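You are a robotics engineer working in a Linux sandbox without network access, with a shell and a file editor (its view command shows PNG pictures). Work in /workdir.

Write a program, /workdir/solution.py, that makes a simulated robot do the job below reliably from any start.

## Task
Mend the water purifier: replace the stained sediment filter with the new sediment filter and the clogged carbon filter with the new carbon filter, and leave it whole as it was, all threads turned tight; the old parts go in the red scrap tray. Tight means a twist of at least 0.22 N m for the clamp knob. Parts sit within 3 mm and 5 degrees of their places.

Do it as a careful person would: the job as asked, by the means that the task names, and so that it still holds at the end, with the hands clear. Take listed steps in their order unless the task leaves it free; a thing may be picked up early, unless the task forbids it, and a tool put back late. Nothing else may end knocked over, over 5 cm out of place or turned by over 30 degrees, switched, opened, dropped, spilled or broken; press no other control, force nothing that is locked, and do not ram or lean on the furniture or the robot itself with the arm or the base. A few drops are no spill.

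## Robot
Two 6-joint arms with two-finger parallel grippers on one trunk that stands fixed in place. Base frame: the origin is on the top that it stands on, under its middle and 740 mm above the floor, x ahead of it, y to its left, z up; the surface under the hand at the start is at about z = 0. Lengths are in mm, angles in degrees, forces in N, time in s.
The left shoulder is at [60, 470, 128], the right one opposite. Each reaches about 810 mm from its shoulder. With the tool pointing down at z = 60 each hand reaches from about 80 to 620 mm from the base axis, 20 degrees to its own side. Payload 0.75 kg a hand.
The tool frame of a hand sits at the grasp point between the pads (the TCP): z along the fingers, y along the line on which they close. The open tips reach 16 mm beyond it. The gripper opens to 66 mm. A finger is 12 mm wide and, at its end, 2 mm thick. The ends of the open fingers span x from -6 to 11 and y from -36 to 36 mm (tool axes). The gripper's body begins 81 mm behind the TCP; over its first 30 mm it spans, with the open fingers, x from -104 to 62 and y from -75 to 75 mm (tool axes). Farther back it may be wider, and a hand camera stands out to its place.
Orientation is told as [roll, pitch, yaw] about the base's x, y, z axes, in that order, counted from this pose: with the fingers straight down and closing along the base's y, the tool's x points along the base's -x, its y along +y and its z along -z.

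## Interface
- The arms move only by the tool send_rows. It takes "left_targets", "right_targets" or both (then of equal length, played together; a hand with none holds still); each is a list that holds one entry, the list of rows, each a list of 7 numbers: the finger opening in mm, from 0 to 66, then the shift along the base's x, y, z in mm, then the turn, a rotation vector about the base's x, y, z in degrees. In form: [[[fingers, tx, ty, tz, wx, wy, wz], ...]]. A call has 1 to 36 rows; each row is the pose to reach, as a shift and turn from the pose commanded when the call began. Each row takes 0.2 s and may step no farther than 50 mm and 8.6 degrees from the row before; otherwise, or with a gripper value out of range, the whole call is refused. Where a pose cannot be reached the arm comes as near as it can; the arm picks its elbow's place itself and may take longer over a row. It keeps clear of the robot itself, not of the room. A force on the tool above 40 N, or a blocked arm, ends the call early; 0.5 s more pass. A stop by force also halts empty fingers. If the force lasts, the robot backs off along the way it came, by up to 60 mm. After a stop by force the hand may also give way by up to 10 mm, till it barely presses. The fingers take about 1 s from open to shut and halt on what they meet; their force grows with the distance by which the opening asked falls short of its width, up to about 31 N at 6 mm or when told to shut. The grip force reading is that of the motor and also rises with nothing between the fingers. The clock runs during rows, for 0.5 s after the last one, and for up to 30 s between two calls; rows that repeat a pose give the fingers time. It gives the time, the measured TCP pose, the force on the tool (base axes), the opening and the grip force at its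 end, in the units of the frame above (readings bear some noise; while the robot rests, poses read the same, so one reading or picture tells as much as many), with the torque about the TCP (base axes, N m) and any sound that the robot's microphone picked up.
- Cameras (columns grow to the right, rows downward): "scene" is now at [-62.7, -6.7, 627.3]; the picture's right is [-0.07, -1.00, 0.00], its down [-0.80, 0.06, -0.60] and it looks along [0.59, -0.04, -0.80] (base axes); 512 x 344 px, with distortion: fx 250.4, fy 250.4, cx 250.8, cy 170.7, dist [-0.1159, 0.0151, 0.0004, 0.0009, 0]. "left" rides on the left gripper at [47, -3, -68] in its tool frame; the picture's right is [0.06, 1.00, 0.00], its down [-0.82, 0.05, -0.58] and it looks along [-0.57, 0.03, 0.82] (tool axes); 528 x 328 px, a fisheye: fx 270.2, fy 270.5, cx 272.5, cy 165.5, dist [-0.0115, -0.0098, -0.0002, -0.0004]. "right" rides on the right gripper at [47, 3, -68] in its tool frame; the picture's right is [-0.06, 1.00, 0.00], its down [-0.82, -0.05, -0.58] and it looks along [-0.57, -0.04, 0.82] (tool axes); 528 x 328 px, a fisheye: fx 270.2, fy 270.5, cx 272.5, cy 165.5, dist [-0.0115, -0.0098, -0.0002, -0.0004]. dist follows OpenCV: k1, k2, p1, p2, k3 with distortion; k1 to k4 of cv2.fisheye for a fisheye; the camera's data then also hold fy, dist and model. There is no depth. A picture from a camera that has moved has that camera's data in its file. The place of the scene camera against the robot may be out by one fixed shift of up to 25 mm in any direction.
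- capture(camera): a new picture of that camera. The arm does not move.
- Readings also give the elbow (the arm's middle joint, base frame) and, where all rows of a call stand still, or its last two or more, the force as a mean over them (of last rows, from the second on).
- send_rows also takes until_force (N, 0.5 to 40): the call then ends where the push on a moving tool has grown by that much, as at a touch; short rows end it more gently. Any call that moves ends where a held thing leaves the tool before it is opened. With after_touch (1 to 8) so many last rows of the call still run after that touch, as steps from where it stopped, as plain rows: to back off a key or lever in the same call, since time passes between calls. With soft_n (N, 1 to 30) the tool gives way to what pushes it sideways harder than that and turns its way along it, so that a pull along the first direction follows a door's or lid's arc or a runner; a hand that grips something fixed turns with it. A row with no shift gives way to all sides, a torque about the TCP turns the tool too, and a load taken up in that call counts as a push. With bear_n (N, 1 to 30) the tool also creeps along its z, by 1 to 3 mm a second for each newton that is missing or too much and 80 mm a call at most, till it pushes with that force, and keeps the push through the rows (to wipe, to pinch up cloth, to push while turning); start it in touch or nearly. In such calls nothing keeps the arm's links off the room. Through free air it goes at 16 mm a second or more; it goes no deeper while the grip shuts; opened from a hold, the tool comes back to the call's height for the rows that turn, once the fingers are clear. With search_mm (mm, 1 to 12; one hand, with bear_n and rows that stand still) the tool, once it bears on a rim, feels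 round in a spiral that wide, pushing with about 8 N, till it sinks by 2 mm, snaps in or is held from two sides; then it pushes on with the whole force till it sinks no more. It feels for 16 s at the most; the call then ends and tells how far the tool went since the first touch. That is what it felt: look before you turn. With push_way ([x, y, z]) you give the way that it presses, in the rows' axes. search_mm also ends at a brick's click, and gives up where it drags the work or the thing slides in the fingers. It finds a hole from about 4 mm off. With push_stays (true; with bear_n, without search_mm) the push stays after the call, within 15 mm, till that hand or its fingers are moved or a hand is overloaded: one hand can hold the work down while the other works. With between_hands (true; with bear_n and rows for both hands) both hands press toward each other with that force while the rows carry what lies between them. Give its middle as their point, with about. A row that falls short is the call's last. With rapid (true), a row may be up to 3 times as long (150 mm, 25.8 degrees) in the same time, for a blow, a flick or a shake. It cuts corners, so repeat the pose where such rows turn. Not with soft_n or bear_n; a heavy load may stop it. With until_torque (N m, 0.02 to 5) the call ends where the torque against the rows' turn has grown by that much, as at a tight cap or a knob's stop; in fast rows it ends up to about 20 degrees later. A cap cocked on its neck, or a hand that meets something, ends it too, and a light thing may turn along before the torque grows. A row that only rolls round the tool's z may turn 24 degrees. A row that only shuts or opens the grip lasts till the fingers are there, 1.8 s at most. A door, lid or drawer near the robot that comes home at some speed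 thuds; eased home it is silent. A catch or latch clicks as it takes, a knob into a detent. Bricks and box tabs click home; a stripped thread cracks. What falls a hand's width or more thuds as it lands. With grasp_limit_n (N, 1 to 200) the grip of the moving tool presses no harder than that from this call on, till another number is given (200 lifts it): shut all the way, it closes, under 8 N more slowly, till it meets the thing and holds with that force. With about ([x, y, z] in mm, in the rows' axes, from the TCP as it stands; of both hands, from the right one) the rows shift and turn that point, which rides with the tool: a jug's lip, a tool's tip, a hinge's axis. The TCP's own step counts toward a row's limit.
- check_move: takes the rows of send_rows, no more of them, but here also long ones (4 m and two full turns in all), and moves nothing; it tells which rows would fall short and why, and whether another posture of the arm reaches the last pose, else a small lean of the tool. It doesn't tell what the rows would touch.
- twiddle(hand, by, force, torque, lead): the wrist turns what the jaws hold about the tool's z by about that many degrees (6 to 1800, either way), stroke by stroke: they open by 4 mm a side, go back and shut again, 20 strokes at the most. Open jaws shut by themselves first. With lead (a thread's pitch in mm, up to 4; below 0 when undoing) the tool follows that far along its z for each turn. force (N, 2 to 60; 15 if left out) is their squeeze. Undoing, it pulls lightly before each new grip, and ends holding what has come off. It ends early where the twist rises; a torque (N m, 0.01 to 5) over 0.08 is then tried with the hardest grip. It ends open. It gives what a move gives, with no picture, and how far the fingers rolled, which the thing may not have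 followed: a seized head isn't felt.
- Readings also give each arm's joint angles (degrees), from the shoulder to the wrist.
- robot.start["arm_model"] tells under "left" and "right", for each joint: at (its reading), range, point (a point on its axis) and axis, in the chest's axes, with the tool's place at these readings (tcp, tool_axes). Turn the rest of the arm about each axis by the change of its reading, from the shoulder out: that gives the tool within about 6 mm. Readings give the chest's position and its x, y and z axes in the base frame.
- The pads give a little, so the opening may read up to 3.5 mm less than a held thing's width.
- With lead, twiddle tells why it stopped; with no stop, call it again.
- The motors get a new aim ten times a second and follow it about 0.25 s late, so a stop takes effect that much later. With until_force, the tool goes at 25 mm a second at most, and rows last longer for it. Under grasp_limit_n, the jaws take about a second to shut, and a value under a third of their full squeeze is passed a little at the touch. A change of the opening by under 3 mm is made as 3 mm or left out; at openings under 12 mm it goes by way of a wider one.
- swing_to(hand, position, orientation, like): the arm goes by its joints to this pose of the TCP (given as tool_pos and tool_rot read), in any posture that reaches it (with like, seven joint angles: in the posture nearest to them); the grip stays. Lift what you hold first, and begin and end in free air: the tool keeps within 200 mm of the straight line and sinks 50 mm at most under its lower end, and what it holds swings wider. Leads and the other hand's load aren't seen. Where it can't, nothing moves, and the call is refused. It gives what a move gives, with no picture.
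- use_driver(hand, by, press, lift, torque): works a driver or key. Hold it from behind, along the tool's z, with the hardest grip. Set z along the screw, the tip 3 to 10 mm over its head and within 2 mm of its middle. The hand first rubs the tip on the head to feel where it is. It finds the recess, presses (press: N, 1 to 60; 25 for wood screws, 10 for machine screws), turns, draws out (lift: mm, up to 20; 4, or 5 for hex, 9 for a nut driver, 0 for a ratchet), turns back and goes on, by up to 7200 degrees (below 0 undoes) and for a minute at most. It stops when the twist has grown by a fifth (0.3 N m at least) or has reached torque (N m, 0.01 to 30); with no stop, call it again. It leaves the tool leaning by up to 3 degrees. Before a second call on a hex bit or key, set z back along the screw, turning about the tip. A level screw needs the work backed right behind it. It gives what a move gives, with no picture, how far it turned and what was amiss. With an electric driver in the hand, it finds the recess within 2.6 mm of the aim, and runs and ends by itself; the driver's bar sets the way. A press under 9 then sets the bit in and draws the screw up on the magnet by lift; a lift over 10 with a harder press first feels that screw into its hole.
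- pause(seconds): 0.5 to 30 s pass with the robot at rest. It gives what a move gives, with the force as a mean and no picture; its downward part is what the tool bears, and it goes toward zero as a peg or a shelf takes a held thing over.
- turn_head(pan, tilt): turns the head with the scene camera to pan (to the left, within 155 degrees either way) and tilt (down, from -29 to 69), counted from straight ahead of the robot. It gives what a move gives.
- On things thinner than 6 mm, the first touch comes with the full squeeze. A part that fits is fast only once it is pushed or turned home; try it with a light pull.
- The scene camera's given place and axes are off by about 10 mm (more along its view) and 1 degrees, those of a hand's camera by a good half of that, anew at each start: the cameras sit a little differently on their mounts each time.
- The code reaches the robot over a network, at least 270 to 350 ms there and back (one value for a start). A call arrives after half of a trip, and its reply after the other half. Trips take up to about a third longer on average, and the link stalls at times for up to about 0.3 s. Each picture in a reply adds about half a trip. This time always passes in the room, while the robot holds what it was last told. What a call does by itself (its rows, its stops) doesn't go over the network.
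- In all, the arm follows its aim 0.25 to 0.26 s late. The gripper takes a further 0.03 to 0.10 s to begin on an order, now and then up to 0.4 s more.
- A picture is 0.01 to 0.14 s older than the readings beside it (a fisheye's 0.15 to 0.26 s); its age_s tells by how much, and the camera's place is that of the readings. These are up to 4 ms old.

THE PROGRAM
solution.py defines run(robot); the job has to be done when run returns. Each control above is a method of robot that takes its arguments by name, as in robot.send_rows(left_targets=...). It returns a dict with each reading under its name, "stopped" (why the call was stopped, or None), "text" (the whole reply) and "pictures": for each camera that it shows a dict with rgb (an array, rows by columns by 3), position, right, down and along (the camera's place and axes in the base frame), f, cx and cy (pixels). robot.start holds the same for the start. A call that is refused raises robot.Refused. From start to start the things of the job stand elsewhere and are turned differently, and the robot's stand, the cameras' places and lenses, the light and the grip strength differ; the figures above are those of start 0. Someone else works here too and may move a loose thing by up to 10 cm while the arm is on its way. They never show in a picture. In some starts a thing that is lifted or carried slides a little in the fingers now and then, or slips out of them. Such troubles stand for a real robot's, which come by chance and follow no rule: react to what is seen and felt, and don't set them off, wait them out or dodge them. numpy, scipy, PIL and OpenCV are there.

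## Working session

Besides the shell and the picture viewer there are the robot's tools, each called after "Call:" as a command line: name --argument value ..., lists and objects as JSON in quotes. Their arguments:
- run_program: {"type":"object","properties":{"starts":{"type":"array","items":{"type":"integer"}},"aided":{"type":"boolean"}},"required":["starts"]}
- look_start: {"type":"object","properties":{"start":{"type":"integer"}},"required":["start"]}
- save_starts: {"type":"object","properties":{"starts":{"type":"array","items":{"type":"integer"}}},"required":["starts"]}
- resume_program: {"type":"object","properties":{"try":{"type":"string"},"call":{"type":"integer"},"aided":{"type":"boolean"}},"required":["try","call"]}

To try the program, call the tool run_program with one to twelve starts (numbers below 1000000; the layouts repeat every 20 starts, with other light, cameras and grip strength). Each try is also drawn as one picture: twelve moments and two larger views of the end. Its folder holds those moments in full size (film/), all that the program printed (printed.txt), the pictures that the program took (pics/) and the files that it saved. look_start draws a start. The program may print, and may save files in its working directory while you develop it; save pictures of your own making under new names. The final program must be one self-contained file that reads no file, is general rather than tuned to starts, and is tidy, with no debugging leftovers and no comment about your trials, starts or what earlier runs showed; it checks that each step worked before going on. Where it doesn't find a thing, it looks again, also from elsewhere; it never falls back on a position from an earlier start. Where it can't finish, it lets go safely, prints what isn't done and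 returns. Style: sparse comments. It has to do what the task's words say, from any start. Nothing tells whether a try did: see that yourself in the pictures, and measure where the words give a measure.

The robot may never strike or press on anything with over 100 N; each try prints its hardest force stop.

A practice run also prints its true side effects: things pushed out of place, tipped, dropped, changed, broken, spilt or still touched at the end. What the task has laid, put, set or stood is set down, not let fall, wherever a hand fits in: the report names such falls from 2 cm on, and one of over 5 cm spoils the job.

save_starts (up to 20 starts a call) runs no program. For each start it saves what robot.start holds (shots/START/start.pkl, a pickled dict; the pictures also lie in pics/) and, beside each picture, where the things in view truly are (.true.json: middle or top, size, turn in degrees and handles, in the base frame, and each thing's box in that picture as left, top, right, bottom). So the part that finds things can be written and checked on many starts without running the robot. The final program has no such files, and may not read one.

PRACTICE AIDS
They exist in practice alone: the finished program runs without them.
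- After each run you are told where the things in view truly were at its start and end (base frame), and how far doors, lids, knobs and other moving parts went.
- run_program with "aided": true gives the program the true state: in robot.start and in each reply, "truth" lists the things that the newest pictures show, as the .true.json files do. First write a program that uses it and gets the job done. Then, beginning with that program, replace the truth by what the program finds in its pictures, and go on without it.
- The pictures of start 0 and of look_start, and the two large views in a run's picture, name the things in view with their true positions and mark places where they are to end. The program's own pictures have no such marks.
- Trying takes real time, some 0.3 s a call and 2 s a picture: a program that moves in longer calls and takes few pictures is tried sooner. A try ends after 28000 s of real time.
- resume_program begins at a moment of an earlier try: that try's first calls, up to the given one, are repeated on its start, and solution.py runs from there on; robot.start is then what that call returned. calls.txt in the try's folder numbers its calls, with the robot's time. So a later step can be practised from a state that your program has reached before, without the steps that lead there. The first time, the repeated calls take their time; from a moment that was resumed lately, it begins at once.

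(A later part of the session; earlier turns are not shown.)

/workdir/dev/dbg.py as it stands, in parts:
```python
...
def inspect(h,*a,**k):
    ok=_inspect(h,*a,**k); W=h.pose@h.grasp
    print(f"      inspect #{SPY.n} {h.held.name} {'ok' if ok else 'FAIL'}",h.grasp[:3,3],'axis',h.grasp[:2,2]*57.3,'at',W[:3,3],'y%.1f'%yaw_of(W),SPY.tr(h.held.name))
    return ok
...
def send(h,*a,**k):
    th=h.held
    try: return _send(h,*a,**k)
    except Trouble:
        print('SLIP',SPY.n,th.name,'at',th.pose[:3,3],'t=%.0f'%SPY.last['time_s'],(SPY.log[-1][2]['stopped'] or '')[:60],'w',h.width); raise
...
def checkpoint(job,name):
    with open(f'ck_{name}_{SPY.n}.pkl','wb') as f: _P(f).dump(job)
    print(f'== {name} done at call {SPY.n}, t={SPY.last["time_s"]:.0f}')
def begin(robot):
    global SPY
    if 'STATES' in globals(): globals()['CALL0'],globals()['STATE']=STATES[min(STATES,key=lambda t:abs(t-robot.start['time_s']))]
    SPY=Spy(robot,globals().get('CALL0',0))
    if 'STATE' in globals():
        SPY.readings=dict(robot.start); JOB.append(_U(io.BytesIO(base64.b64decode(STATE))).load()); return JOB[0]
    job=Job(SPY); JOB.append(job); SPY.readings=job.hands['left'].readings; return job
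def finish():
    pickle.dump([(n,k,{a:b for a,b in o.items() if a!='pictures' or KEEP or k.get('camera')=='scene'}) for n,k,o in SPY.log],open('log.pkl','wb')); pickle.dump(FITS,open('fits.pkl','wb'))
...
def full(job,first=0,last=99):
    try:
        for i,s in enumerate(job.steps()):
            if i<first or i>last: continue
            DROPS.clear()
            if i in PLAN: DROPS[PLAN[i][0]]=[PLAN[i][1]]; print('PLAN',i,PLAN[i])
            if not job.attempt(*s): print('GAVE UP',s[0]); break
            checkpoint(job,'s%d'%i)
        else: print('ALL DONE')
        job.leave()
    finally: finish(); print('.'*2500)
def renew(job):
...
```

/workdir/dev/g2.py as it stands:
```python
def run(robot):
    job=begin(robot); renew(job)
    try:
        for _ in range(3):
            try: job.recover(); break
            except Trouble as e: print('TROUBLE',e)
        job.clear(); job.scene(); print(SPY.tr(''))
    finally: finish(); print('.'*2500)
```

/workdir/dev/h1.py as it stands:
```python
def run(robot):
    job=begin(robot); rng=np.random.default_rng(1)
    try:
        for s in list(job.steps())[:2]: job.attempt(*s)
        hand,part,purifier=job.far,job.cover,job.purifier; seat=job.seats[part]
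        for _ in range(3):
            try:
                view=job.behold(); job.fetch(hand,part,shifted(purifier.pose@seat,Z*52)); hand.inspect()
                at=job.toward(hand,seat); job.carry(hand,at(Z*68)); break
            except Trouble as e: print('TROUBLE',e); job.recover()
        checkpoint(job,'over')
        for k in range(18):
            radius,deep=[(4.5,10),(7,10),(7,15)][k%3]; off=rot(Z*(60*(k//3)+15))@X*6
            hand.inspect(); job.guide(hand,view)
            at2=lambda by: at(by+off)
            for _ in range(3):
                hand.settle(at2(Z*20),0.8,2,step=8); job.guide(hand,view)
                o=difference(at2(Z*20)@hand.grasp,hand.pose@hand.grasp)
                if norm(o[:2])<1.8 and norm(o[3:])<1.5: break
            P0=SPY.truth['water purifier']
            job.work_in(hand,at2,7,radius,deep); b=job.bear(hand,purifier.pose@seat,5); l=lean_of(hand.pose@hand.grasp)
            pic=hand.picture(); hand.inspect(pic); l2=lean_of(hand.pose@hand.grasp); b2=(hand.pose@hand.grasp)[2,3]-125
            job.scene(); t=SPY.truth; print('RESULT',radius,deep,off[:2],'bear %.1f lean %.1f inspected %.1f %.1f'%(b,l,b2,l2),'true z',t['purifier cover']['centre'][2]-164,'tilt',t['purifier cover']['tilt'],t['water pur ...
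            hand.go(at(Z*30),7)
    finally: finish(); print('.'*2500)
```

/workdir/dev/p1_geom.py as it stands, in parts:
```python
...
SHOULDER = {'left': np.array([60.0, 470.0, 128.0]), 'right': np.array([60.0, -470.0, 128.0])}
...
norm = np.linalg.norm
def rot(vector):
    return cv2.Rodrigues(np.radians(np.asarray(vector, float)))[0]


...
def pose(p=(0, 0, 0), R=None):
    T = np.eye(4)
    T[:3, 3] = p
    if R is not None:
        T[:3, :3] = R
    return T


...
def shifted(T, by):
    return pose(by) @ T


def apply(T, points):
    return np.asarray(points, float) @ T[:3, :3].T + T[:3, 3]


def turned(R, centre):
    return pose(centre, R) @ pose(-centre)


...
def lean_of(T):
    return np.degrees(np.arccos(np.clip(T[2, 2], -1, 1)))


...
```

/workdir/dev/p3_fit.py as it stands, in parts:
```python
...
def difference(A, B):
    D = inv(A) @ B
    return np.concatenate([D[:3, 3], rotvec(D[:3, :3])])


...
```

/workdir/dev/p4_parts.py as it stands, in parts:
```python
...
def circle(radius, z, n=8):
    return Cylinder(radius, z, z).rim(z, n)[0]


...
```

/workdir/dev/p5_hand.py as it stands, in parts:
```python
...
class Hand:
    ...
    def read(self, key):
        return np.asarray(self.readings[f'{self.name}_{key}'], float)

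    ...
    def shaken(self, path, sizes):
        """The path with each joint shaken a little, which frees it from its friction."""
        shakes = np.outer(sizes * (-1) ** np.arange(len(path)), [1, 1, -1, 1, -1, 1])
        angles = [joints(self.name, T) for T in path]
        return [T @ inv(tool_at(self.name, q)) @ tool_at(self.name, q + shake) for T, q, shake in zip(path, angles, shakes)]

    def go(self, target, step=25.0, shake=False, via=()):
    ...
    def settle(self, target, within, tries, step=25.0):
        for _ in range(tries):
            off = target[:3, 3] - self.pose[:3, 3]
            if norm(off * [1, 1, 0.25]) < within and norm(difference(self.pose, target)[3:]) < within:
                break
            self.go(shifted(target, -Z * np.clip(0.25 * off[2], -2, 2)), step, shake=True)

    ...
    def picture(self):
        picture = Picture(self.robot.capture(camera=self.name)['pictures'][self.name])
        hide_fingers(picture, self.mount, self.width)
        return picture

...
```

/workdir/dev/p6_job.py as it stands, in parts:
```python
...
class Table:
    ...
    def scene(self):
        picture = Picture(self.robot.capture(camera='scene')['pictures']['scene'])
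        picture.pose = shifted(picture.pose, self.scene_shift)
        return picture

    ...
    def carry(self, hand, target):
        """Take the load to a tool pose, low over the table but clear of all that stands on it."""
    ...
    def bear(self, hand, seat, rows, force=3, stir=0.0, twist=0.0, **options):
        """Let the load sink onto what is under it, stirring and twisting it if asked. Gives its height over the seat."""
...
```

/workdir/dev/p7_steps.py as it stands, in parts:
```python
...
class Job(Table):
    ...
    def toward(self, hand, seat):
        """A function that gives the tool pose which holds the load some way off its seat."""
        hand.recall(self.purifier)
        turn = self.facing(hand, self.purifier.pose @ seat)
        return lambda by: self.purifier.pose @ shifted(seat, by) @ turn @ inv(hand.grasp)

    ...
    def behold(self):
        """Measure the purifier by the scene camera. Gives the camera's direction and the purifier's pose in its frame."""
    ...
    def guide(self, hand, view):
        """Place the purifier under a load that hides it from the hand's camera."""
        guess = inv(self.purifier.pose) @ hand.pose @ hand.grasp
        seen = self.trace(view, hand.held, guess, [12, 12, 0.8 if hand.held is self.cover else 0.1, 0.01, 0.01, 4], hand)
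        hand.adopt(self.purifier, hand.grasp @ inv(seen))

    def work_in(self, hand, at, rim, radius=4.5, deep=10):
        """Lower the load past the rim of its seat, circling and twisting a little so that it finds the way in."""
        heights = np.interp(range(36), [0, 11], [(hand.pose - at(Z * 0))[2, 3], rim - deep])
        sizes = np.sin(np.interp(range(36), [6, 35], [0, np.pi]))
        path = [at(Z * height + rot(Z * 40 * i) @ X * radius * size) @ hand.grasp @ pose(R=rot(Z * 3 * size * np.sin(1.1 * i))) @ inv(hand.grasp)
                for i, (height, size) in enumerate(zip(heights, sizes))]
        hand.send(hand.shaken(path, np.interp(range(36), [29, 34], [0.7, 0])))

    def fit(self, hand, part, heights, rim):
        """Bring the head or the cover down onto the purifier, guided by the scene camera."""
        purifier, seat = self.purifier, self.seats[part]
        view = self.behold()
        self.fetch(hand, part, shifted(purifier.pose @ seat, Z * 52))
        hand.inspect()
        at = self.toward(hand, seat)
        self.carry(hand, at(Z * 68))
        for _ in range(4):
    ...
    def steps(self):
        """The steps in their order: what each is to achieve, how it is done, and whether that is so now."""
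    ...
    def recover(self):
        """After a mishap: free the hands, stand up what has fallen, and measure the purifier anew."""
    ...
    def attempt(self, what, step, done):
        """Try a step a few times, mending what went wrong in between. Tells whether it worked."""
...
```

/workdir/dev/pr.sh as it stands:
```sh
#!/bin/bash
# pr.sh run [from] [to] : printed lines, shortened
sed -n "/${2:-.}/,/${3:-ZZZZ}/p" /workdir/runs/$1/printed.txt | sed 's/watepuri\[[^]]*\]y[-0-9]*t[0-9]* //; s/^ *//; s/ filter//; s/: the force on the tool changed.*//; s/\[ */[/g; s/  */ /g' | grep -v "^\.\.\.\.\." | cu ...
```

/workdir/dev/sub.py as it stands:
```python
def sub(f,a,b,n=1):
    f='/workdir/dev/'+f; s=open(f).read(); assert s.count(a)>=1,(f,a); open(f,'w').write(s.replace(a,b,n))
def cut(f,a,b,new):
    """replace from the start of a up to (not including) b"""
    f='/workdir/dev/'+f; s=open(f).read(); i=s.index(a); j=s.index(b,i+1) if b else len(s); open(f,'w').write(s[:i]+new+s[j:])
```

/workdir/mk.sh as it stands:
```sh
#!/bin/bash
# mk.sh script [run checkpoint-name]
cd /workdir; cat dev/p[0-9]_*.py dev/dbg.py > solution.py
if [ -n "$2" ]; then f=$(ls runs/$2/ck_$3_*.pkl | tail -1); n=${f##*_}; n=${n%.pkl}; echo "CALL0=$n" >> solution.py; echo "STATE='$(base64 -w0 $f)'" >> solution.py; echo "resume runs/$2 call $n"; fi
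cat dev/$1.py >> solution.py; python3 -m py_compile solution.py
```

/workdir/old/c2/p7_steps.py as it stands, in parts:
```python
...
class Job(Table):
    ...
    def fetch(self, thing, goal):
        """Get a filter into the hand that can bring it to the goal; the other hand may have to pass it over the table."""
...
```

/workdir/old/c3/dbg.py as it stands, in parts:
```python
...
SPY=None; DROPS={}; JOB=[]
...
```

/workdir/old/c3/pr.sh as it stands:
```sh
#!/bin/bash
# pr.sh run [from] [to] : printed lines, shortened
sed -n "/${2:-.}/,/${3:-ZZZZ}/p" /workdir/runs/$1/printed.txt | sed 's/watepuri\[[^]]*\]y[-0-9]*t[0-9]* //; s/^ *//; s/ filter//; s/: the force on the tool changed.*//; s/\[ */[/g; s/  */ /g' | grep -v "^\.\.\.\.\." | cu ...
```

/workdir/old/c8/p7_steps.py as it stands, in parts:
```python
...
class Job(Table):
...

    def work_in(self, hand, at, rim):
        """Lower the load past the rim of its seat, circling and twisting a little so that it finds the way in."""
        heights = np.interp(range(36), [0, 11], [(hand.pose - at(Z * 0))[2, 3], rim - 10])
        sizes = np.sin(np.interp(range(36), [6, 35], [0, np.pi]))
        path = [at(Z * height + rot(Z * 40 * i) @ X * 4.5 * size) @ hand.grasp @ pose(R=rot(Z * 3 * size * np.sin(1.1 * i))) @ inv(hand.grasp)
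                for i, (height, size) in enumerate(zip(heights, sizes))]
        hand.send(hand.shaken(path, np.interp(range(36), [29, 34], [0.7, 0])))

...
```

Call:
run_program --starts '[76,65,78]' --aided true

```text
start 76: the program ran to its end; ended at 702 s after 293 calls; force stops 0; side effects: wp cover is still touched; picture: runs/070_start76/film.png
truly, at the start (base frame, mm): water purifier middle [344.0, 50.0, 83.0], turned -100.0 degrees; new sediment filter middle [325.0, 331.0, 54.0], turned 121.0 degrees; new carbon filter middle [328.0, 254.0, 54.0], turned -108.0 degrees; membrane filter middle [379.0, 33.0, 76.0], turned -100.0 degrees; purifier cover middle [349.0, 77.0, 164.0], turned -100.0 degrees; stained sediment filter middle [318.0, 121.0, 76.0], turned -100.0 degrees; clogged carbon filter middle [304.0, 47.0, 76.0], turned -100.0 degrees; scrap top [317.0, -307.0, 4.0], turned -104.0 degrees; purple spares tray middle [340.0, 288.0, 7.0], turned -108.0 degrees; purifier leaflet middle [569.0, -23.0, 133.0], turned -88.0 degrees; red scrap tray middle [317.0, -307.0, 15.0], turned -104.0 degrees
truly, at the end (base frame, mm): water purifier middle [344.0, 50.0, 83.0], turned -101.0 degrees; new sediment filter middle [325.0, 331.0, 54.0], turned 121.0 degrees; new carbon filter middle [328.0, 254.0, 54.0], turned -108.0 degrees; filter head middle [349.0, 78.0, 135.0], turned -101.0 degrees; purifier cover middle [349.0, 68.0, 186.0], turned -104.0 degrees; stained sediment filter middle [318.0, 122.0, 76.0], turned -101.0 degrees; clogged carbon filter middle [304.0, 47.0, 76.0], turned -101.0 degrees; scrap top [317.0, -307.0, 4.0], turned -104.0 degrees; purifier leaflet middle [569.0, -23.0, 133.0], turned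 -88.0 degrees; purple spares tray middle [340.0, 288.0, 7.0], turned -108.0 degrees; blue shorts middle [461.0, 528.0, 34.0], its own corners (two of the hem, then the upper outer ends) [[471.0, 574.0, 1.0], [342.0, 565.0, 1.0], [343.0, 460.0, 6.0], [491.0, 435.0, 2.0]], the middle of its top edge [385.0, 508.0, 1.0], 18% lying open; red scrap tray middle [317.0, -307.0, 15.0], turned -104.0 degrees
............................................................................................................................................................................................................................................................................................................................................................................................................................................................................................................................................................................................................................................................................................................................................................................................................................................................................................................................................................................................................................................................................................................................................................................................................................................................................................................................................................................................................................................................................................................................................................................................................................................................................................................................................................................................................................................................................................................................................................................................................................................................................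.......................................................................................................................................................................................................................................................................................................................................................................................................................................................................................................................

start 65: the program ran to its end; ended at 637 s after 268 calls; force stops 0; side effects: wp cover is still touched; picture: runs/070_start65/film.png
truly, at the start (base frame, mm): water purifier middle [365.0, 1.0, 83.0], turned -130.0 degrees; new sediment filter middle [360.0, 324.0, 54.0], turned -86.0 degrees; new carbon filter middle [365.0, 252.0, 54.0], turned -86.0 degrees; membrane filter middle [388.0, -32.0, 76.0], turned -130.0 degrees; purifier cover middle [383.0, 22.0, 164.0], turned -130.0 degrees; stained sediment filter middle [378.0, 75.0, 76.0], turned -130.0 degrees; clogged carbon filter middle [329.0, 17.0, 76.0], turned -130.0 degrees; scrap top [407.0, -240.0, 4.0], turned -77.0 degrees; purple spares tray middle [363.0, 288.0, 7.0], turned -86.0 degrees; red scrap tray middle [407.0, -240.0, 15.0], turned -77.0 degrees; purifier leaflet middle [616.0, 23.0, 133.0], turned -88.0 degrees
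truly, at the end (base frame, mm): water purifier middle [365.0, 0.0, 83.0], turned -130.0 degrees; new sediment filter middle [360.0, 324.0, 54.0], turned -86.0 degrees; new carbon filter middle [365.0, 252.0, 54.0], turned -86.0 degrees; membrane filter middle [387.0, -32.0, 76.0], turned -130.0 degrees; filter head middle [382.0, 21.0, 135.0], turned -129.0 degrees; purifier cover middle [380.0, 16.0, 187.0], turned -130.0 degrees; stained sediment filter middle [377.0, 75.0, 76.0], turned -130.0 degrees; clogged carbon filter middle [329.0, 16.0, 76.0], turned -130.0 degrees; scrap top [407.0, -240.0, 4.0], turned -77.0 degrees; purifier leaflet middle [616.0, 23.0, 133.0], turned -88.0 degrees; red scrap tray middle [407.0, -240.0, 15.0], turned -77.0 degrees; purple spares tray middle [363.0, 288.0, 7.0], turned -86.0 degrees; blue shorts middle [511.0, 528.0, 34.0], its own corners (two of the hem, then the upper outer ends) [[521.0, 574.0, 1.0], [392.0, 565.0, 1.0], [393.0, 460.0, 6.0], [541.0, 435.0, 2.0]], the middle of its top edge [435.0, 508.0, 1.0], 18% lying open
........................................................................................................................................................................................................................................................................................................................................................................................................................................................................................................................................................................................................................................................................................................................................................................................................................................................................................................................................................................................................................................................................................................................................................................................................................................................................................................................................................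...........................................................................................................................................................................................................................................................................................................................................................................................................................................................................................................................................................................................................................................................................................................................................................................................................................................................................................................................................................................................................................................................................................................................................................................................................................................

start 78: the program ran to its end; ended at 579 s after 245 calls; force stops 0; side effects: wp cover is still touched; picture: runs/070_start78/film.png
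truly, at the start (base frame, mm): water purifier middle [339.0, -10.0, 83.0], turned -78.0 degrees; new sediment filter middle [297.0, 296.0, 54.0], turned -18.0 degrees; new carbon filter middle [316.0, 218.0, 54.0], turned -97.0 degrees; purifier cover middle [333.0, 17.0, 164.0], turned -78.0 degrees; stained sediment filter middle [287.0, 46.0, 76.0], turned -78.0 degrees; clogged carbon filter middle [304.0, -28.0, 76.0], turned -78.0 degrees; scrap top [278.0, -268.0, 4.0], turned -82.0 degrees; red scrap tray middle [278.0, -268.0, 15.0], turned -82.0 degrees; purple spares tray middle [320.0, 254.0, 7.0], turned -97.0 degrees; purifier leaflet middle [567.0, 14.0, 133.0], turned -93.0 degrees
truly, at the end (base frame, mm): water purifier middle [335.0, -7.0, 83.0], turned -75.0 degrees; new sediment filter middle [297.0, 296.0, 54.0], turned -18.0 degrees; new carbon filter middle [316.0, 218.0, 54.0], turned -97.0 degrees; filter head middle [328.0, 20.0, 135.0], turned -76.0 degrees; purifier cover middle [331.0, 12.0, 192.0], turned -78.0 degrees; stained sediment filter middle [281.0, 47.0, 76.0], turned -76.0 degrees; clogged carbon filter middle [300.0, -27.0, 76.0], turned -75.0 degrees; scrap top [278.0, -268.0, 4.0], turned -82.0 degrees; purifier leaflet middle [567.0, 14.0, 133.0], turned -93.0 degrees; purple spares tray middle [320.0, 254.0, 7.0], turned -97.0 degrees; blue shorts middle [461.0, 478.0, 34.0], its own corners (two of the hem, then the upper outer ends) [[471.0, 524.0, 1.0], [342.0, 515.0, 1.0], [343.0, 411.0, 6.0], [491.0, 385.0, 2.0]], the middle of its top edge [385.0, 458.0, 1.0], 18% lying open; red scrap tray middle [278.0, -268.0, 15.0], turned -82.0 degrees
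................................................................................................................................................................................................................................................................................................................................................................................................................................................................................................................................................................................................................................................................................................................................................................................................................................................................................................................................................................................................................................................................................................................................................................................................................................................................................................................................................................................................................................................................................................................................................................................................................................................................................................................................................................................................................................................................................................................................................................................................................................................................................................................................................................................................................................................................................................................................................................................................................................................................................................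...................................................................................................
```

```bash
cd /workdir; for s in 76 65 78; do echo $s; W=190 dev/pr.sh 070_start$s | grep -B1 RESULT | grep -v "^--" | sed 's/inspect.*//' | grep RESULT; done; W=190 dev/pr.sh 070_start76 | grep -B4 RESULT | grep guide | cut -c1-130
```

```text
76
RESULT 4.5 10 [5.8 1.6] bear 7.1 lean 1.7 
RESULT 7 10 [5.8 1.6] bear 7.2 lean 1.5 
RESULT 7 15 [5.8 1.6] bear 9.6 lean 2.8 
RESULT 4.5 10 [1.6 5.8] bear 2.2 lean 1.2 
RESULT 7 10 [1.6 5.8] bear 2.8 lean 1.0 
RESULT 7 15 [1.6 5.8] bear 0.2 lean 1.3 
RESULT 4.5 10 [-4.2 4.2] bear 7.9 lean 1.9 
RESULT 7 10 [-4.2 4.2] bear 7.4 lean 1.7 
RESULT 7 15 [-4.2 4.2] bear -2.7 lean 1.2 
RESULT 4.5 10 [-5.8 -1.6] bear 7.1 lean 2.4 
RESULT 7 10 [-5.8 -1.6] bear 7.4 lean 2.1 
RESULT 7 15 [-5.8 -1.6] bear 7.7 lean 3.0 
RESULT 4.5 10 [-1.6 -5.8] bear 7.1 lean 1.8 
RESULT 7 10 [-1.6 -5.8] bear 7.2 lean 1.8 
RESULT 7 15 [-1.6 -5.8] bear 7.4 lean 2.5 
RESULT 4.5 10 [4.2 -4.2] bear 6.6 lean 1.9 
RESULT 7 10 [4.2 -4.2] bear 7.3 lean 2.1 
RESULT 7 15 [4.2 -4.2] bear 6.9 lean 2.2 
65
RESULT 4.5 10 [5.8 1.6] bear 3.3 lean 1.4 
RESULT 7 10 [5.8 1.6] bear -0.3 lean 1.6 
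RESULT 7 15 [5.8 1.6] bear 3.0 lean 1.6 
RESULT 4.5 10 [1.6 5.8] bear 3.4 lean 1.5 
RESULT 7 10 [1.6 5.8] bear 1.4 lean 0.3 
RESULT 7 15 [1.6 5.8] bear 1.7 lean 1.1 
RESULT 4.5 10 [-4.2 4.2] bear 2.0 lean 0.7 
RESULT 7 10 [-4.2 4.2] bear -0.2 lean 1.0 
RESULT 7 15 [-4.2 4.2] bear -3.3 lean 1.0 
RESULT 4.5 10 [-5.8 -1.6] bear 0.5 lean 1.1 
RESULT 7 10 [-5.8 -1.6] bear 6.3 lean 1.7 
RESULT 7 15 [-5.8 -1.6] bear 3.4 lean 1.9 
RESULT 4.5 10 [-1.6 -5.8] bear 1.7 lean 1.5 
RESULT 7 10 [-1.6 -5.8] bear 1.6 lean 1.7 
RESULT 7 15 [-1.6 -5.8] bear 1.8 lean 1.6 
RESULT 4.5 10 [4.2 -4.2] bear 1.2 lean 1.6 
RESULT 7 10 [4.2 -4.2] bear 0.7 lean 1.2 
RESULT 7 15 [4.2 -4.2] bear 0.8 lean 1.8 
78
RESULT 4.5 10 [5.8 1.6] bear 1.8 lean 1.1 
RESULT 7 10 [5.8 1.6] bear 0.8 lean 1.2 
RESULT 7 15 [5.8 1.6] bear -1.3 lean 1.4 
RESULT 4.5 10 [1.6 5.8] bear -0.3 lean 1.0 
RESULT 7 10 [1.6 5.8] bear 0.8 lean 1.0 
RESULT 7 15 [1.6 5.8] bear -2.8 lean 1.1 
RESULT 4.5 10 [-4.2 4.2] bear 6.6 lean 1.3 
RESULT 7 10 [-4.2 4.2] bear -1.6 lean 1.2 
RESULT 7 15 [-4.2 4.2] bear -2.7 lean 1.8 
RESULT 4.5 10 [-5.8 -1.6] bear 1.7 lean 1.5 
RESULT 7 10 [-5.8 -1.6] bear 0.6 lean 1.3 
RESULT 7 15 [-5.8 -1.6] bear 0.4 lean 1.7 
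RESULT 4.5 10 [-1.6 -5.8] bear 5.1 lean 1.8 
RESULT 7 10 [-1.6 -5.8] bear 0.5 lean 1.5 
RESULT 7 15 [-1.6 -5.8] bear 1.0 lean 1.9 
RESULT 4.5 10 [4.2 -4.2] bear 6.0 lean 1.9 
RESULT 7 10 [4.2 -4.2] bear 6.0 lean 1.7 
RESULT 7 15 [4.2 -4.2] bear -2.9 lean 1.5 
guide #58 q0.00 guess [-5.4 7.5 60.9] seen [-5.3 8.4 60.9] y1.6 lean [0.1 -1.4] true [-9.8 -4.6] 58.0 y2 t3
guide #61 q0.00 guess [4.3 2.1 17.7] seen [4.4 2.5 17.6] y0.8 lean [0. 0.1] true [-3.3 4.6] 15.0 y0 t4
guide #68 q0.00 guess [2.8 -3.2 24.1] seen [1.1 -1.6 24.1] y-1.7 lean [-0.4 -0.7] true [2.3 1.6] 21.0 y-2 t2
guide #71 q0.00 guess [5.3 1.9 15.2] seen [6.6 1.8 15.2] y-0.0 lean [0. 0.3] true [-1.7 7. ] 12.0 y-1 t3
guide #83 q0.00 guess [5.1 2. 21.4] seen [-5.7 3.9 21.3] y1.2 lean [0.3 -0.3] true [-1.7 13. ] 15.0 y-2 t2
guide #86 q0.00 guess [7.2 -0.6 21.4] seen [25.4 -2.8 21.5] y-3.0 lean [-0.2 0.3] true [2.1 25.9] 15.0 y-4 t2
guide #99 q0.00 guess [-0.5 7.3 20.4] seen [-0.6 7.2 20.3] y0.2 lean [0.3 -0.2] true [-6.5 0. ] 18.0 y1 t5
guide #102 q0.00 guess [1. 6.8 20.9] seen [1.3 6.7 20.8] y-0.3 lean [0.2 -0.3] true [-5.7 1.2] 18.0 y1 t4
guide #115 q0.00 guess [-0.3 8.8 23.1] seen [-0.9 8.7 23.1] y0.5 lean [0. -0.5] true [-8.3 -1.3] 22.0 y1 t3
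guide #118 q0.00 guess [4.6 3.3 16.3] seen [5.7 4.3 16.2] y-0.5 lean [-0.1 0.4] true [-3.3 4.6] 15.0 y0 t3
guide #125 q0.00 guess [0.9 -0.4 8.4] seen [1.6 -1.9 8.4] y-1.1 lean [-0.1 -1. ] true [3.3 1.7] 8.0 y0 t3
guide #128 q0.00 guess [1.7 4.7 21.7] seen [1.5 5.2 21.6] y0.3 lean [-0. -0.] true [-4.7 1.3] 21.0 y1 t2
guide #141 q0.00 guess [-4.6 4.2 20.4] seen [-6.1 5.5 20.4] y1.4 lean [-0.1 -0. ] true [-0.6 -5. ] 22.0 y-2 t1
guide #144 q0.00 guess [-6.4 5.5 20.6] seen [-7.4 5.7 20.6] y1.0 lean [-0. -0.2] true [-0.4 -6. ] 22.0 y-3 t1
guide #157 q0.00 guess [-3.9 5.7 27.7] seen [-2.5 3.6 27.7] y-1.6 lean [-0.3 -0.8] true [-0.7 -4.1] 29.0 y-3 t0
guide #160 q0.00 guess [-3.3 6.2 22.8] seen [-3.4 4.6 22.9] y-1.7 lean [-0.3 -0.5] true [-3.7 -4.6] 24.0 y-2 t0
guide #173 q0.00 guess [-6.1 4.7 22.4] seen [-6.4 4.7 22.4] y-0.3 lean [-0.1 -0.3] true [-4.2 -7.7] 24.0 y0 t1
guide #176 q0.00 guess [-3.1 4.8 18.9] seen [-3.2 5.2 18.8] y0.4 lean [0.1 -0.2] true [-3.9 -3.6] 20.0 y1 t1
guide #186 q0.00 guess [-5.7 -1.2 10.5] seen [-6.4 0.5 10.4] y2.1 lean [0.4 0.6] true [3.1 -7.9] 13.0 y1 t1
guide #189 q0.00 guess [-4.6 -2.6 19.8] seen [-5.3 -2.7 19.8] y0.3 lean [-0.1 0.1] true [7. -7.1] 22.0 y-1 t1
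guide #199 q0.00 guess [-5.8 -1.6 10.8] seen [-6.1 0.4 10.8] y1.2 lean [0.3 0.7] true [5. -7.5] 13.0 y-1 t1
guide #202 q0.00 guess [-3.9 -1.4 22. ] seen [-4.2 -1.4 21.9] y-0.3 lean [-0.1 -0.4] true [7.8 -6. ] 24.0 y-3 t1
guide #209 q0.00 guess [-1.8 -3.4 23.9] seen [-0.6 -3.6 23.8] y1.1 lean [0.2 0.9] true [9.3 -3.6] 26.0 y-1 t2
guide #212 q0.00 guess [-6.1 -1.3 17.4] seen [-6.5 -0.4 17.3] y0.4 lean [0.1 0.2] true [6.4 -9.3] 19.0 y-3 t1
guide #219 q0.00 guess [-2.8 -5.6 19.5] seen [-3.3 -13.3 19.6] y-4.2 lean [0.1 -0.4] true [13.8 -5.8] 22.0 y-3 t2
guide #222 q0.00 guess [-0.7 -4.8 11.8] seen [-0.4 -4.8 11.9] y-0.9 lean [0.3 0.6] true [5. -2.4] 14.0 y1 t3
guide #235 q0.00 guess [-1.4 -5.3 18.9] seen [-0.6 -4.3 18.9] y1.2 lean [0.1 0. ] true [10.3 -3.4] 21.0 y-1 t1
guide #237 q0.00 guess [-1.8 -6.1 20.7] seen [-3.7 -5.7 20.7] y0.6 lean [-0. -0.1] true [11.7 -5.2] 23.0 y-3 t1
guide #247 q0.00 guess [-2.7 -6. 19.3] seen [-6.1 -6.3 19.2] y0.5 lean [0.2 0.1] true [12.9 -6. ] 22.0 y-3 t2
guide #250 q0.00 guess [-2.8 -5.3 26.5] seen [-0.3 -5.7 26.5] y0.2 lean [-0. -0.4] true [12.3 -3.1] 29.0 y-4 t1
guide #260 q0.00 guess [6.1 -3.8 18.8] seen [6.9 -4.2 18.8] y-0.4 lean [-0.1 -0. ] true [11.7 5. ] 21.0 y-5 t1
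guide #263 q0.00 guess [6.9 -4.8 22. ] seen [5.1 -4.4 22. ] y0.1 lean [-0.2 -0.1] true [11.7 5. ] 24.0 y-4 t1
guide #275 q0.00 guess [4.5 -3.2 19. ] seen [7.1 -3.4 19. ] y-0.6 lean [-0.3 -0.2] true [11.4 7. ] 21.0 y-5 t1
guide #278 q0.00 guess [5.4 -4.3 22. ] seen [13.6 -3.8 22. ] y-0.3 lean [-0.3 -0.3] true [11.6 6. ] 24.0 y-5 t1
guide #285 q0.00 guess [1.6 -6.9 19.4] seen [-6.3 -6.5 19.4] y0.2 lean [0.3 0.6] true [13.8 -5.8] 22.0 y-5 t2
guide #288 q0.00 guess [4.1 -1.9 13.7] seen [3.9 -2.7 13.6] y-0.0 lean [0. 0.3] true [10.8 4.8] 16.0 y-5 t2
```

```bash
cd /workdir; W=200 dev/pr.sh 070_start76 | sed -n '/== s1\|^carry/,$p' | head -48; for s in 76 65 78; do echo $s; grep RESULT runs/070_start$s/printed.txt | sed 's/.*bear//; s/\[[0-9., -]*\] [-0-9.]* F.*//' | tr '\n' ';' | sed 's/inspected/i/g; s/true z/Z/g; s/lean/l/g; s/\.0 / /g'; echo; done
```

```text
carry #33 t84 right [20.6 -236.6 120.8] z [0.4 27.7 -50.1] q6 23.4 F [-0.8 3.6 -3.7] Tz -0.01 w 32.9
inspect #34 cover ok [35.5 0. 73.8] axis [-26.1 0.3] at [20.5 -232. 39.1] y14.2 puricove[17, -241, 78]y-75t1
bear 5.2 #36 t89 right [18.6 -231.4 87. ] z [-0.6 26.9 -50.6] q6 21.6 F [-1.7 0.2 0.5] Tz -0.01 w 32.9
bear 0.6 #37 t91 right [18.3 -228.9 82.4] z [-0.7 27.4 -50.3] q6 22.1 F [0.4 -1.4 8.8] Tz -0.02 w 32.9
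bear 0.7 #38 t93 right [18.5 -229.3 82.4] z [-0.6 27.4 -50.3] q6 22.2 F [1.5 -0.8 8.1] Tz -0.04 w 32.9
look #41 r cover ok q0.81 c0.96 0.8s [18.8 -235.2] y14.2 d [1.3 -9.9] skew [-1.4 0.9] rise -1.1 puricove[15, -234, 39]y-74t0
spot #45 purifier ok q0.80 c0.77 0.5s [347.1 67.4 0. ] y-10 puricove[15, -234, 39]y-74t0
choose right cover cost 18 spin -24 lean 40 0.8s
look #48 r cover ok q0.91 c1.00 2.6s [18.8 -239.4] y14.9 d [-0. -4.2] skew [-1.2 1.1] rise -1.4 puricove[15, -234, 39]y-74t0
choose right cover cost 18 spin -24 lean 40 0.6s
look #50 r cover ok q0.79 c1.00 1.2s [20.2 -235.8] y14.6 d [1.4 3.6] skew [-1.6 1.4] rise 0.2 puricove[15, -234, 39]y-74t0
look #52 r cover ok q0.56 c1.00 0.3s [18.3 -233.3] y11.3 d [-1.9 2.4] skew [-1.5 0.8] rise -2.9 puricove[15, -234, 39]y-74t0
close_in #52 t128 right [19. -241.5 76.9] z [0.3 36.9 -43.8] q6 54.9 F [-2. 0.9 0.3] Tz -0.07 w 53.8
seize #53 t130 right [19.9 -241.4 76.9] z [0.6 37. -43.7] q6 56.1 F [0.1 2.8 0.4] Tz -0.05 w 32.9
lift #54 t132 right [21.5 -245.9 92.9] z [0.5 36. -44.6] q6 43.5 F [-1.1 1.3 -6.8] Tz -0.01 w 32.9
inspect #55 cover ok [43.7 1.3 65. ] axis [-36. 1.4] at [20.6 -239. 15. ] y14.4 puricove[18, -238, 56]y-74t1
carry #56 t140 right [351. 78.4 262.1] z [13.6 33. -44.8] q6 -4.8 F [-7.1 -12.6 -7.6] Tz 0.04 w 32.9
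== over done at call 56, t=140
inspect #57 cover ok [39.9 -0. 65.7] axis [-34.7 1. ] at [353.4 88.1 185.9] y-11.4 puricove[346, 88, 222]y-98t3
guide #58 q0.00 guess [-5.4 7.5 60.9] seen [-5.3 8.4 60.9] y1.6 lean [0.1 -1.4] true [-9.8 -4.6] 58.0 y2 t3
guide #61 q0.00 guess [4.3 2.1 17.7] seen [4.4 2.5 17.6] y0.8 lean [0. 0.1] true [-3.3 4.6] 15.0 y0 t4
bear 7.1 #63 t160 right [360.8 68.6 208.3] z [15.5 32.5 -44.6] q6 -4.6 F [1.8 3.5 4.1] Tz -0.12 w 32.9
inspect #64 cover ok [40.7 2.1 64.7] axis [-35.3 -1.1] at [362. 78. 132.4] y-11.8 puricove[355, 77, 168]y-100t4
RESULT 4.5 10 [5.8 1.6] bear 7.1 lean 1.7 inspected 7.4 2.1 true z 4.0 tilt 4 [344.0, 50.0, 83.0] -100.0 F [1.8 3.5 4.1]
inspect #67 cover ok [39.4 1.6 65.4] axis [-33.9 -0.7] at [358.6 74.6 149.1] y-13.5 puricove[350, 75, 185]y-102t2
guide #68 q0.00 guess [2.8 -3.2 24.1] seen [1.1 -1.6 24.1] y-1.7 lean [-0.4 -0.7] true [2.3 1.6] 21.0 y-2 t2
guide #71 q0.00 guess [5.3 1.9 15.2] seen [6.6 1.8 15.2] y-0.0 lean [0. 0.3] true [-1.7 7. ] 12.0 y-1 t3
bear 7.2 #73 t183 right [362.6 68.8 208.1] z [16.7 30.9 -45.3] q6 -3.1 F [1.5 1.2 4.8] Tz -0.04 w 32.9
inspect #74 cover ok [40.8 3.2 63.8] axis [-34.9 -2.3] at [364.1 75.8 132.6] y-11.1 puricove[357, 77, 168]y-100t4
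RESULT 7 10 [5.8 1.6] bear 7.2 lean 1.5 inspected 7.6 1.3 true z 4.0 tilt 4 [344.0, 50.0, 83.0] -100.0 F [1.5 1.2 4.8]
inspect #77 cover ok [39.1 2.2 65. ] axis [-33.4 -3.1] at [355.6 74.2 144.5] y-10.6 puricove[347, 77, 180]y-101t3
guide #78 q0.00 guess [-0.4 -2.7 19.5] seen [-3.5 -0.7 19.5] y-0.5 lean [1. -0.7] true [0.9 -1.7] 16.0 y-1 t3
guide #81 q0.00 guess [7.5 2.5 15.8] seen [0.8 2.7 15.7] y-1.6 lean [-0.2 0.2] true [-1.8 7.9] 9.0 y-4 t2
guide #83 q0.00 guess [5.1 2. 21.4] seen [-5.7 3.9 21.3] y1.2 lean [0.3 -0.3] true [-1.7 13. ] 15.0 y-2 t2
guide #86 q0.00 guess [7.2 -0.6 21.4] seen [25.4 -2.8 21.5] y-3.0 lean [-0.2 0.3] true [2.1 25.9] 15.0 y-4 t2
bear 9.6 #88 t218 right [364. 69.9 209.9] z [17.1 31.4 -44.8] q6 -6.4 F [-0.7 -1.5 4.3] Tz -0.08 w 32.7
inspect #89 cover ok [41. 4.7 68.4] axis [-36.2 -3.5] at [368.1 79.5 130.7] y-7.8 puricove[358, 76, 168]y-101t4
RESULT 7 15 [5.8 1.6] bear 9.6 lean 2.8 inspected 5.7 0.9 true z 4.0 tilt 4 [344.0, 50.0, 83.0] -100.0 F [-0.7 -1.5 4.3]
inspect #92 cover ok [42.8 4.9 65.2] axis [-35.5 -3.1] at [357.1 71.9 134.2] y-5.5 puricove[349, 74, 170]y-100t4
guide #93 q0.00 guess [-1. -1.6 9.2] seen [-0.7 -0.5 9. ] y1.5 lean [0.1 1.4] true [3.5 0.8] 6.0 y0 t4
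guide #96 q0.00 guess [-2.3 8.6 25.1] seen [-1.2 5.6 24.9] y-2.4 lean [-0. -0.9] true [-4.4 -0.6] 22.0 y-2 t5
guide #99 q0.00 guess [-0.5 7.3 20.4] seen [-0.6 7.2 20.3] y0.2 lean [0.3 -0.2] true [-6.5 0. ] 18.0 y1 t5
guide #102 q0.00 guess [1. 6.8 20.9] seen [1.3 6.7 20.8] y-0.3 lean [0.2 -0.3] true [-5.7 1.2] 18.0 y1 t4
bear 2.2 #104 t257 right [355.6 74.8 204.9] z [16. 32.9 -44.1] q6 -9.5 F [-2. -1. 2.5] Tz -0.39 w 32.7
inspect #105 cover ok [44.9 3.1 64. ] axis [-37.4 -1.6] at [359.3 80. 126.9] y-7.2 puricove[350, 79, 164]y-101t0
RESULT 4.5 10 [1.6 5.8] bear 2.2 lean 1.2 inspected 1.9 2.2 true z 0.0 tilt 0 [344.0, 50.0, 83.0] -100.0 F [-2. -1. 2.5]
inspect #108 cover ok [45.6 1.2 63.8] axis [-37.3 -0.1] at [357. 74. 130.8] y-4.0 puricove[349, 75, 169]y-100t3
guide #109 q0.00 guess [0. -1.7 5.8] seen [1.4 -0.7 5.6] y-0.1 lean [-0.2 2.1] true [2.5 0.6] 5.0 y0 t3
76
 7.1 l 1.7 i 7.4 2.1 Z 4 tilt 4 ; 7.2 l 1.5 i 7.6 1.3 Z 4 tilt 4 ; 9.6 l 2.8 i 5.7 0.9 Z 4 tilt 4 ; 2.2 l 1.2 i 1.9 2.2 Z 0 tilt 0 ; 2.8 l 1 i 2.1 1.3 Z 1 tilt 1 ; 0.2 l 1.3 i -0.4 1.1 Z 0 tilt 0 ; 7.9 l 1.9 i 8.3 1.4 Z 9 tilt 0 ; 7.4 l 1.7 i 8.2 1.9 Z 9 tilt 1 ; -2.7 l 1.2 i -0.9 1.9 Z 0 tilt 0 ; 7.1 l 2.4 i 7.2 1.6 Z 9 tilt 1 ; 7.4 l 2.1 i 7.7 1.9 Z 9 tilt 0 ; 7.7 l 3 i 7.2 1.4 Z 9 tilt 0 ; 7.1 l 1.8 i 6.6 1.2 Z 9 tilt 0 ; 7.2 l 1.8 i 6.8 1.2 Z 9 tilt 0 ; 7.4 l 2.5 i 7.2 1.3 Z 9 tilt 0 ; 6.6 l 1.9 i 6.5 1.9 Z 8 tilt 2 ; 7.3 l 2.1 i 7.1 1.2 Z 9 tilt 0 ; 6.9 l 2.2 i 7.3 2.5 Z 9 tilt 2 ;
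65
 3.3 l 1.4 i 4 3.5 Z 4 tilt 4 ; -0.3 l 1.6 i -0.4 0.3 Z 0 tilt 0 ; 3 l 1.6 i 4.4 2.9 Z 4 tilt 4 ; 3.4 l 1.5 i 3.3 2.3 Z 4 tilt 3 ; 1.4 l 0.3 i 2.4 0.4 Z 3 tilt 2 ; 1.7 l 1.1 i 1.3 1.2 Z 3 tilt 2 ; 2 l 0.7 i 2.1 1.3 Z 4 tilt 3 ; -0.2 l 1 i -0.7 1 Z 2 tilt 1 ; -3.3 l 1 i -2.7 0.2 Z 0 tilt 0 ; 0.5 l 1.1 i 0.7 2 Z 3 tilt 2 ; 6.3 l 1.7 i 6 1.4 Z 8 tilt 1 ; 3.4 l 1.9 i 2.9 2.7 Z 5 tilt 3 ; 1.7 l 1.5 i 3.3 1.8 Z 4 tilt 3 ; 1.6 l 1.7 i 1.9 3.9 Z 4 tilt 4 ; 1.8 l 1.6 i 1.9 3.6 Z 5 tilt 4 ; 1.2 l 1.6 i 1.4 3.7 Z 4 tilt 4 ; 0.7 l 1.2 i 1.1 3.8 Z 4 tilt 4 ; 0.8 l 1.8 i 1.1 4 Z 4 tilt 4 ;
78
 1.8 l 1.1 i 1.9 1.8 Z 1 tilt 1 ; 0.8 l 1.2 i 0.7 1.1 Z 0 tilt 0 ; -1.3 l 1.4 i -1.6 0.7 Z 0 tilt 0 ; -0.3 l 1 i -0.5 1.1 Z 1 tilt 1 ; 0.8 l 1 i 0.1 2.3 Z 3 tilt 2 ; -2.8 l 1.1 i -3 0.7 Z 0 tilt 0 ; 6.6 l 1.3 i 6.3 0.8 Z 9 tilt 1 ; -1.6 l 1.2 i -2 0.5 Z 1 tilt 1 ; -2.7 l 1.8 i -2.2 0.2 Z 1 tilt 1 ; 1.7 l 1.5 i 0.9 2.6 Z 4 tilt 4 ; 0.6 l 1.3 i 0.2 3.4 Z 4 tilt 4 ; 0.4 l 1.7 i -0.1 2.2 Z 5 tilt 4 ; 5.1 l 1.8 i 5 0.2 Z 9 tilt 1 ; 0.5 l 1.5 i 0.9 3.6 Z 4 tilt 4 ; 1 l 1.9 i 1.7 3.7 Z 5 tilt 4 ; 6 l 1.9 i 6 0.1 Z 9 tilt 0 ; 6 l 1.7 i 5.6 0.7 Z 9 tilt 0 ; -2.9 l 1.5 i -2.7 0.3 Z 0 tilt 0 ;
```

```bash
cd /workdir; cat > /tmp/e.py <<'E'
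exec(open('/workdir/dev/sub.py').read())
sub('p7_steps.py',"def work_in(self, hand, at, rim, radius=4.5, deep=10):","def work_in(self, hand, at, rim):")
sub('p7_steps.py',"rim - deep])","rim - 10])")
sub('p7_steps.py',"X * radius * size","X * 4.5 * size")
sub('p7_steps.py',"    def fit(self, hand, part, heights, rim):",'''    def hook_on(self, hand, at, out=9, deep=0, lean=6):
        """Lower the cover's nearest corner outside the head, draw it against the head, then let the rest come down."""
        corner = min(circle(1, 0)[1::2], key=lambda way: norm(apply(self.purifier.pose, way) - SHOULDER[hand.name]))
        axis = np.cross(Z, self.purifier.pose[:3, :3] @ corner)
        rows = (0, 5, 12, 21, 27, 32)
        path = []
        for i in range(36):
            aside, height, tilt = (np.interp(i, rows, values) for values in ((0, out, out, -out, -out, 0), (22, 22, deep, deep, -5, -5), (0, lean, lean, lean, 0, 0)))
            T = at(corner * aside + Z * height)
            path.append(turned(rot(axis * tilt), (T @ hand.grasp)[:3, 3]) @ T)
        hand.send(hand.shaken(path, np.interp(range(36), [29, 34], [0.7, 0])))

    def fit(self, hand, part, heights, rim):''')
E
python3 /tmp/e.py
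cat > dev/h1.py <<'E'
def run(robot):
    job=begin(robot); rng=np.random.default_rng(1)
    try:
        for s in list(job.steps())[:2]: job.attempt(*s)
        hand,part,purifier=job.far,job.cover,job.purifier; seat=job.seats[part]
        for _ in range(3):
            try:
                view=job.behold(); job.fetch(hand,part,shifted(purifier.pose@seat,Z*52)); hand.inspect()
                at=job.toward(hand,seat); job.carry(hand,at(Z*68)); break
            except Trouble as e: print('TROUBLE',e); job.recover()
        checkpoint(job,'over')
        for k in range(14):
            par=[(9,0,6),(12,-3,8)][k%2]; off=rot(Z*(60*(k//2)+15))@X*5*(k>1)
            hand.inspect(); job.guide(hand,view)
            at2=lambda by: at(by+off)
            for _ in range(3):
                hand.settle(at2(Z*24),0.8,2,step=8); job.guide(hand,view)
                o=difference(at2(Z*24)@hand.grasp,hand.pose@hand.grasp)
                if norm(o[:2])<1.8 and norm(o[3:])<1.5: break
            job.hook_on(hand,at2,*par); b=job.bear(hand,purifier.pose@seat,5); l=lean_of(hand.pose@hand.grasp)
            pic=hand.picture(); hand.inspect(pic); l2=lean_of(hand.pose@hand.grasp); b2=(hand.pose@hand.grasp)[2,3]-125
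            job.scene(); t=SPY.truth; print('RESULT',par,off[:2],'bear %.1f lean %.1f i %.1f %.1f'%(b,l,b2,l2),'Z',t['purifier cover']['centre'][2]-164,'tilt',t['purifier cover']['tilt'],t['water purifier']['centre'][:2],t['water purifier']['yaw'],'F',hand.read('contact_force'))
            hand.go(at(Z*34),7)
    finally: finish(); print('.'*2500)
E
sed -i "s/print('.'\*2500)/print('\\\\n'*2500)/" dev/h1.py dev/dbg.py dev/g2.py; ./mk.sh h1
```

```text
(no output)
```

Call:
run_program --starts '[76,65,78]' --aided true

```text
start 76: the program crashed; ended at 501 s after 207 calls; force stops 0; side effects: wp cover is still touched; picture: runs/071_start76/film.png
truly, at the start (base frame, mm): water purifier middle [344.0, 50.0, 83.0], turned -100.0 degrees; new sediment filter middle [325.0, 331.0, 54.0], turned 121.0 degrees; new carbon filter middle [328.0, 254.0, 54.0], turned -108.0 degrees; membrane filter middle [379.0, 33.0, 76.0], turned -100.0 degrees; purifier cover middle [349.0, 77.0, 164.0], turned -100.0 degrees; stained sediment filter middle [318.0, 121.0, 76.0], turned -100.0 degrees; clogged carbon filter middle [304.0, 47.0, 76.0], turned -100.0 degrees; scrap top [317.0, -307.0, 4.0], turned -104.0 degrees; purple spares tray middle [340.0, 288.0, 7.0], turned -108.0 degrees; purifier leaflet middle [569.0, -23.0, 133.0], turned -88.0 degrees; red scrap tray middle [317.0, -307.0, 15.0], turned -104.0 degrees
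truly, at the end (base frame, mm): water purifier middle [344.0, 50.0, 83.0], turned -100.0 degrees; new sediment filter middle [325.0, 331.0, 54.0], turned 121.0 degrees; new carbon filter middle [328.0, 254.0, 54.0], turned -108.0 degrees; filter head middle [349.0, 78.0, 135.0], turned -101.0 degrees; purifier cover middle [390.0, 50.0, 184.0], turned -110.0 degrees; stained sediment filter middle [319.0, 122.0, 76.0], turned -101.0 degrees; clogged carbon filter middle [304.0, 47.0, 76.0], turned -101.0 degrees; scrap top [317.0, -307.0, 4.0], turned -104.0 degrees; purifier leaflet middle [569.0, -23.0, 133.0], turned -88.0 degrees; purple spares tray middle [340.0, 288.0, 7.0], turned -108.0 degrees; blue shorts middle [461.0, 528.0, 34.0], its own corners (two of the hem, then the upper outer ends) [[471.0, 574.0, 1.0], [342.0, 565.0, 1.0], [343.0, 460.0, 6.0], [491.0, 435.0, 2.0]], the middle of its top edge [385.0, 508.0, 1.0], 18% lying open; red scrap tray middle [317.0, -307.0, 15.0], turned -104.0 degrees





















































































































































































































































































































































































































































































































































































































































































































































































































































































































































































































































































































































































































































































































































































































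


































































































Traceback (most recent call last):
  File "solution.py", line 2026, in run
    hand.settle(at2(Z*24),0.8,2,step=8); job.guide(hand,view)
                                         ~~~~~~~~~^^^^^^^^^^^
  File "solution.py", line 1944, in guide
    G=inv(j.purifier.pose)@h.pose@h.grasp; _guide(j,h,v); T=inv(j.purifier.pose)@h.pose@h.grasp; q=0; s=j.seats[h.held]; t={n.split()[-1]:v for n,v in SPY.truth.items()}; tr=''
                                           ~~~~~~^^^^^^^
  File "solution.py", line 1691, in guide
    seen = self.trace(view, hand.held, guess, [12, 12, 0.8 if hand.held is self.cover else 0.1, 0.01, 0.01, 4], hand)
  File "solution.py", line 1685, in trace
    raise Trouble(f'the {part.name} cannot be made out over the purifier')
<run_path>.Trouble: the cover cannot be made out over the purifier

start 65: the program ran to its end; ended at 548 s after 227 calls; force stops 0; side effects: wp cover is still touched; picture: runs/071_start65/film.png
truly, at the start (base frame, mm): water purifier middle [365.0, 1.0, 83.0], turned -130.0 degrees; new sediment filter middle [360.0, 324.0, 54.0], turned -86.0 degrees; new carbon filter middle [365.0, 252.0, 54.0], turned -86.0 degrees; membrane filter middle [388.0, -32.0, 76.0], turned -130.0 degrees; purifier cover middle [383.0, 22.0, 164.0], turned -130.0 degrees; stained sediment filter middle [378.0, 75.0, 76.0], turned -130.0 degrees; clogged carbon filter middle [329.0, 17.0, 76.0], turned -130.0 degrees; scrap top [407.0, -240.0, 4.0], turned -77.0 degrees; purple spares tray middle [363.0, 288.0, 7.0], turned -86.0 degrees; red scrap tray middle [407.0, -240.0, 15.0], turned -77.0 degrees; purifier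 leaflet middle [616.0, 23.0, 133.0], turned -88.0 degrees
truly, at the end (base frame, mm): water purifier middle [365.0, 1.0, 83.0], turned -130.0 degrees; new sediment filter middle [360.0, 324.0, 54.0], turned -86.0 degrees; new carbon filter middle [365.0, 252.0, 54.0], turned -86.0 degrees; membrane filter middle [387.0, -32.0, 76.0], turned -130.0 degrees; filter head middle [383.0, 22.0, 135.0], turned -130.0 degrees; purifier cover middle [385.0, 17.0, 203.0], turned -130.0 degrees; stained sediment filter middle [378.0, 75.0, 76.0], turned -130.0 degrees; clogged carbon filter middle [329.0, 17.0, 76.0], turned -130.0 degrees; scrap top [407.0, -240.0, 4.0], turned -77.0 degrees; purifier leaflet middle [616.0, 23.0, 133.0], turned -88.0 degrees; purple spares tray middle [363.0, 288.0, 7.0], turned -86.0 degrees; red scrap tray middle [407.0, -240.0, 15.0], turned -77.0 degrees; blue shorts middle [511.0, 528.0, 34.0], its own corners (two of the hem, then the upper outer ends) [[521.0, 574.0, 1.0], [392.0, 565.0, 1.0], [393.0, 460.0, 6.0], [541.0, 435.0, 2.0]], the middle of its top edge [435.0, 508.0, 1.0], 18% lying open

start 78: the program ran to its end; ended at 466 s after 231 calls; force stops 0; side effects: wp cover is still touched; picture: runs/071_start78/film.png
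truly, at the start (base frame, mm): water purifier middle [339.0, -10.0, 83.0], turned -78.0 degrees; new sediment filter middle [297.0, 296.0, 54.0], turned -18.0 degrees; new carbon filter middle [316.0, 218.0, 54.0], turned -97.0 degrees; purifier cover middle [333.0, 17.0, 164.0], turned -78.0 degrees; stained sediment filter middle [287.0, 46.0, 76.0], turned -78.0 degrees; clogged carbon filter middle [304.0, -28.0, 76.0], turned -78.0 degrees; scrap top [278.0, -268.0, 4.0], turned -82.0 degrees; red scrap tray middle [278.0, -268.0, 15.0], turned -82.0 degrees; purple spares tray middle [320.0, 254.0, 7.0], turned -97.0 degrees; purifier leaflet middle [567.0, 14.0, 133.0], turned -93.0 degrees
truly, at the end (base frame, mm): water purifier middle [338.0, -10.0, 83.0], turned -78.0 degrees; new sediment filter middle [297.0, 296.0, 54.0], turned -18.0 degrees; new carbon filter middle [316.0, 218.0, 54.0], turned -97.0 degrees; purifier cover middle [328.0, 10.0, 182.0], turned -78.0 degrees; stained sediment filter middle [287.0, 46.0, 76.0], turned -78.0 degrees; clogged carbon filter middle [303.0, -28.0, 76.0], turned -78.0 degrees; scrap top [278.0, -268.0, 4.0], turned -82.0 degrees; purifier leaflet middle [567.0, 14.0, 133.0], turned -93.0 degrees; purple spares tray middle [320.0, 254.0, 7.0], turned -97.0 degrees; blue shorts middle [461.0, 478.0, 34.0], its own corners (two of the hem, then the upper outer ends) [[471.0, 524.0, 1.0], [342.0, 515.0, 1.0], [343.0, 411.0, 6.0], [491.0, 385.0, 2.0]], the middle of its top edge [385.0, 458.0, 1.0], 18% lying open; red scrap tray middle [278.0, -268.0, 15.0], turned -82.0 degrees
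```

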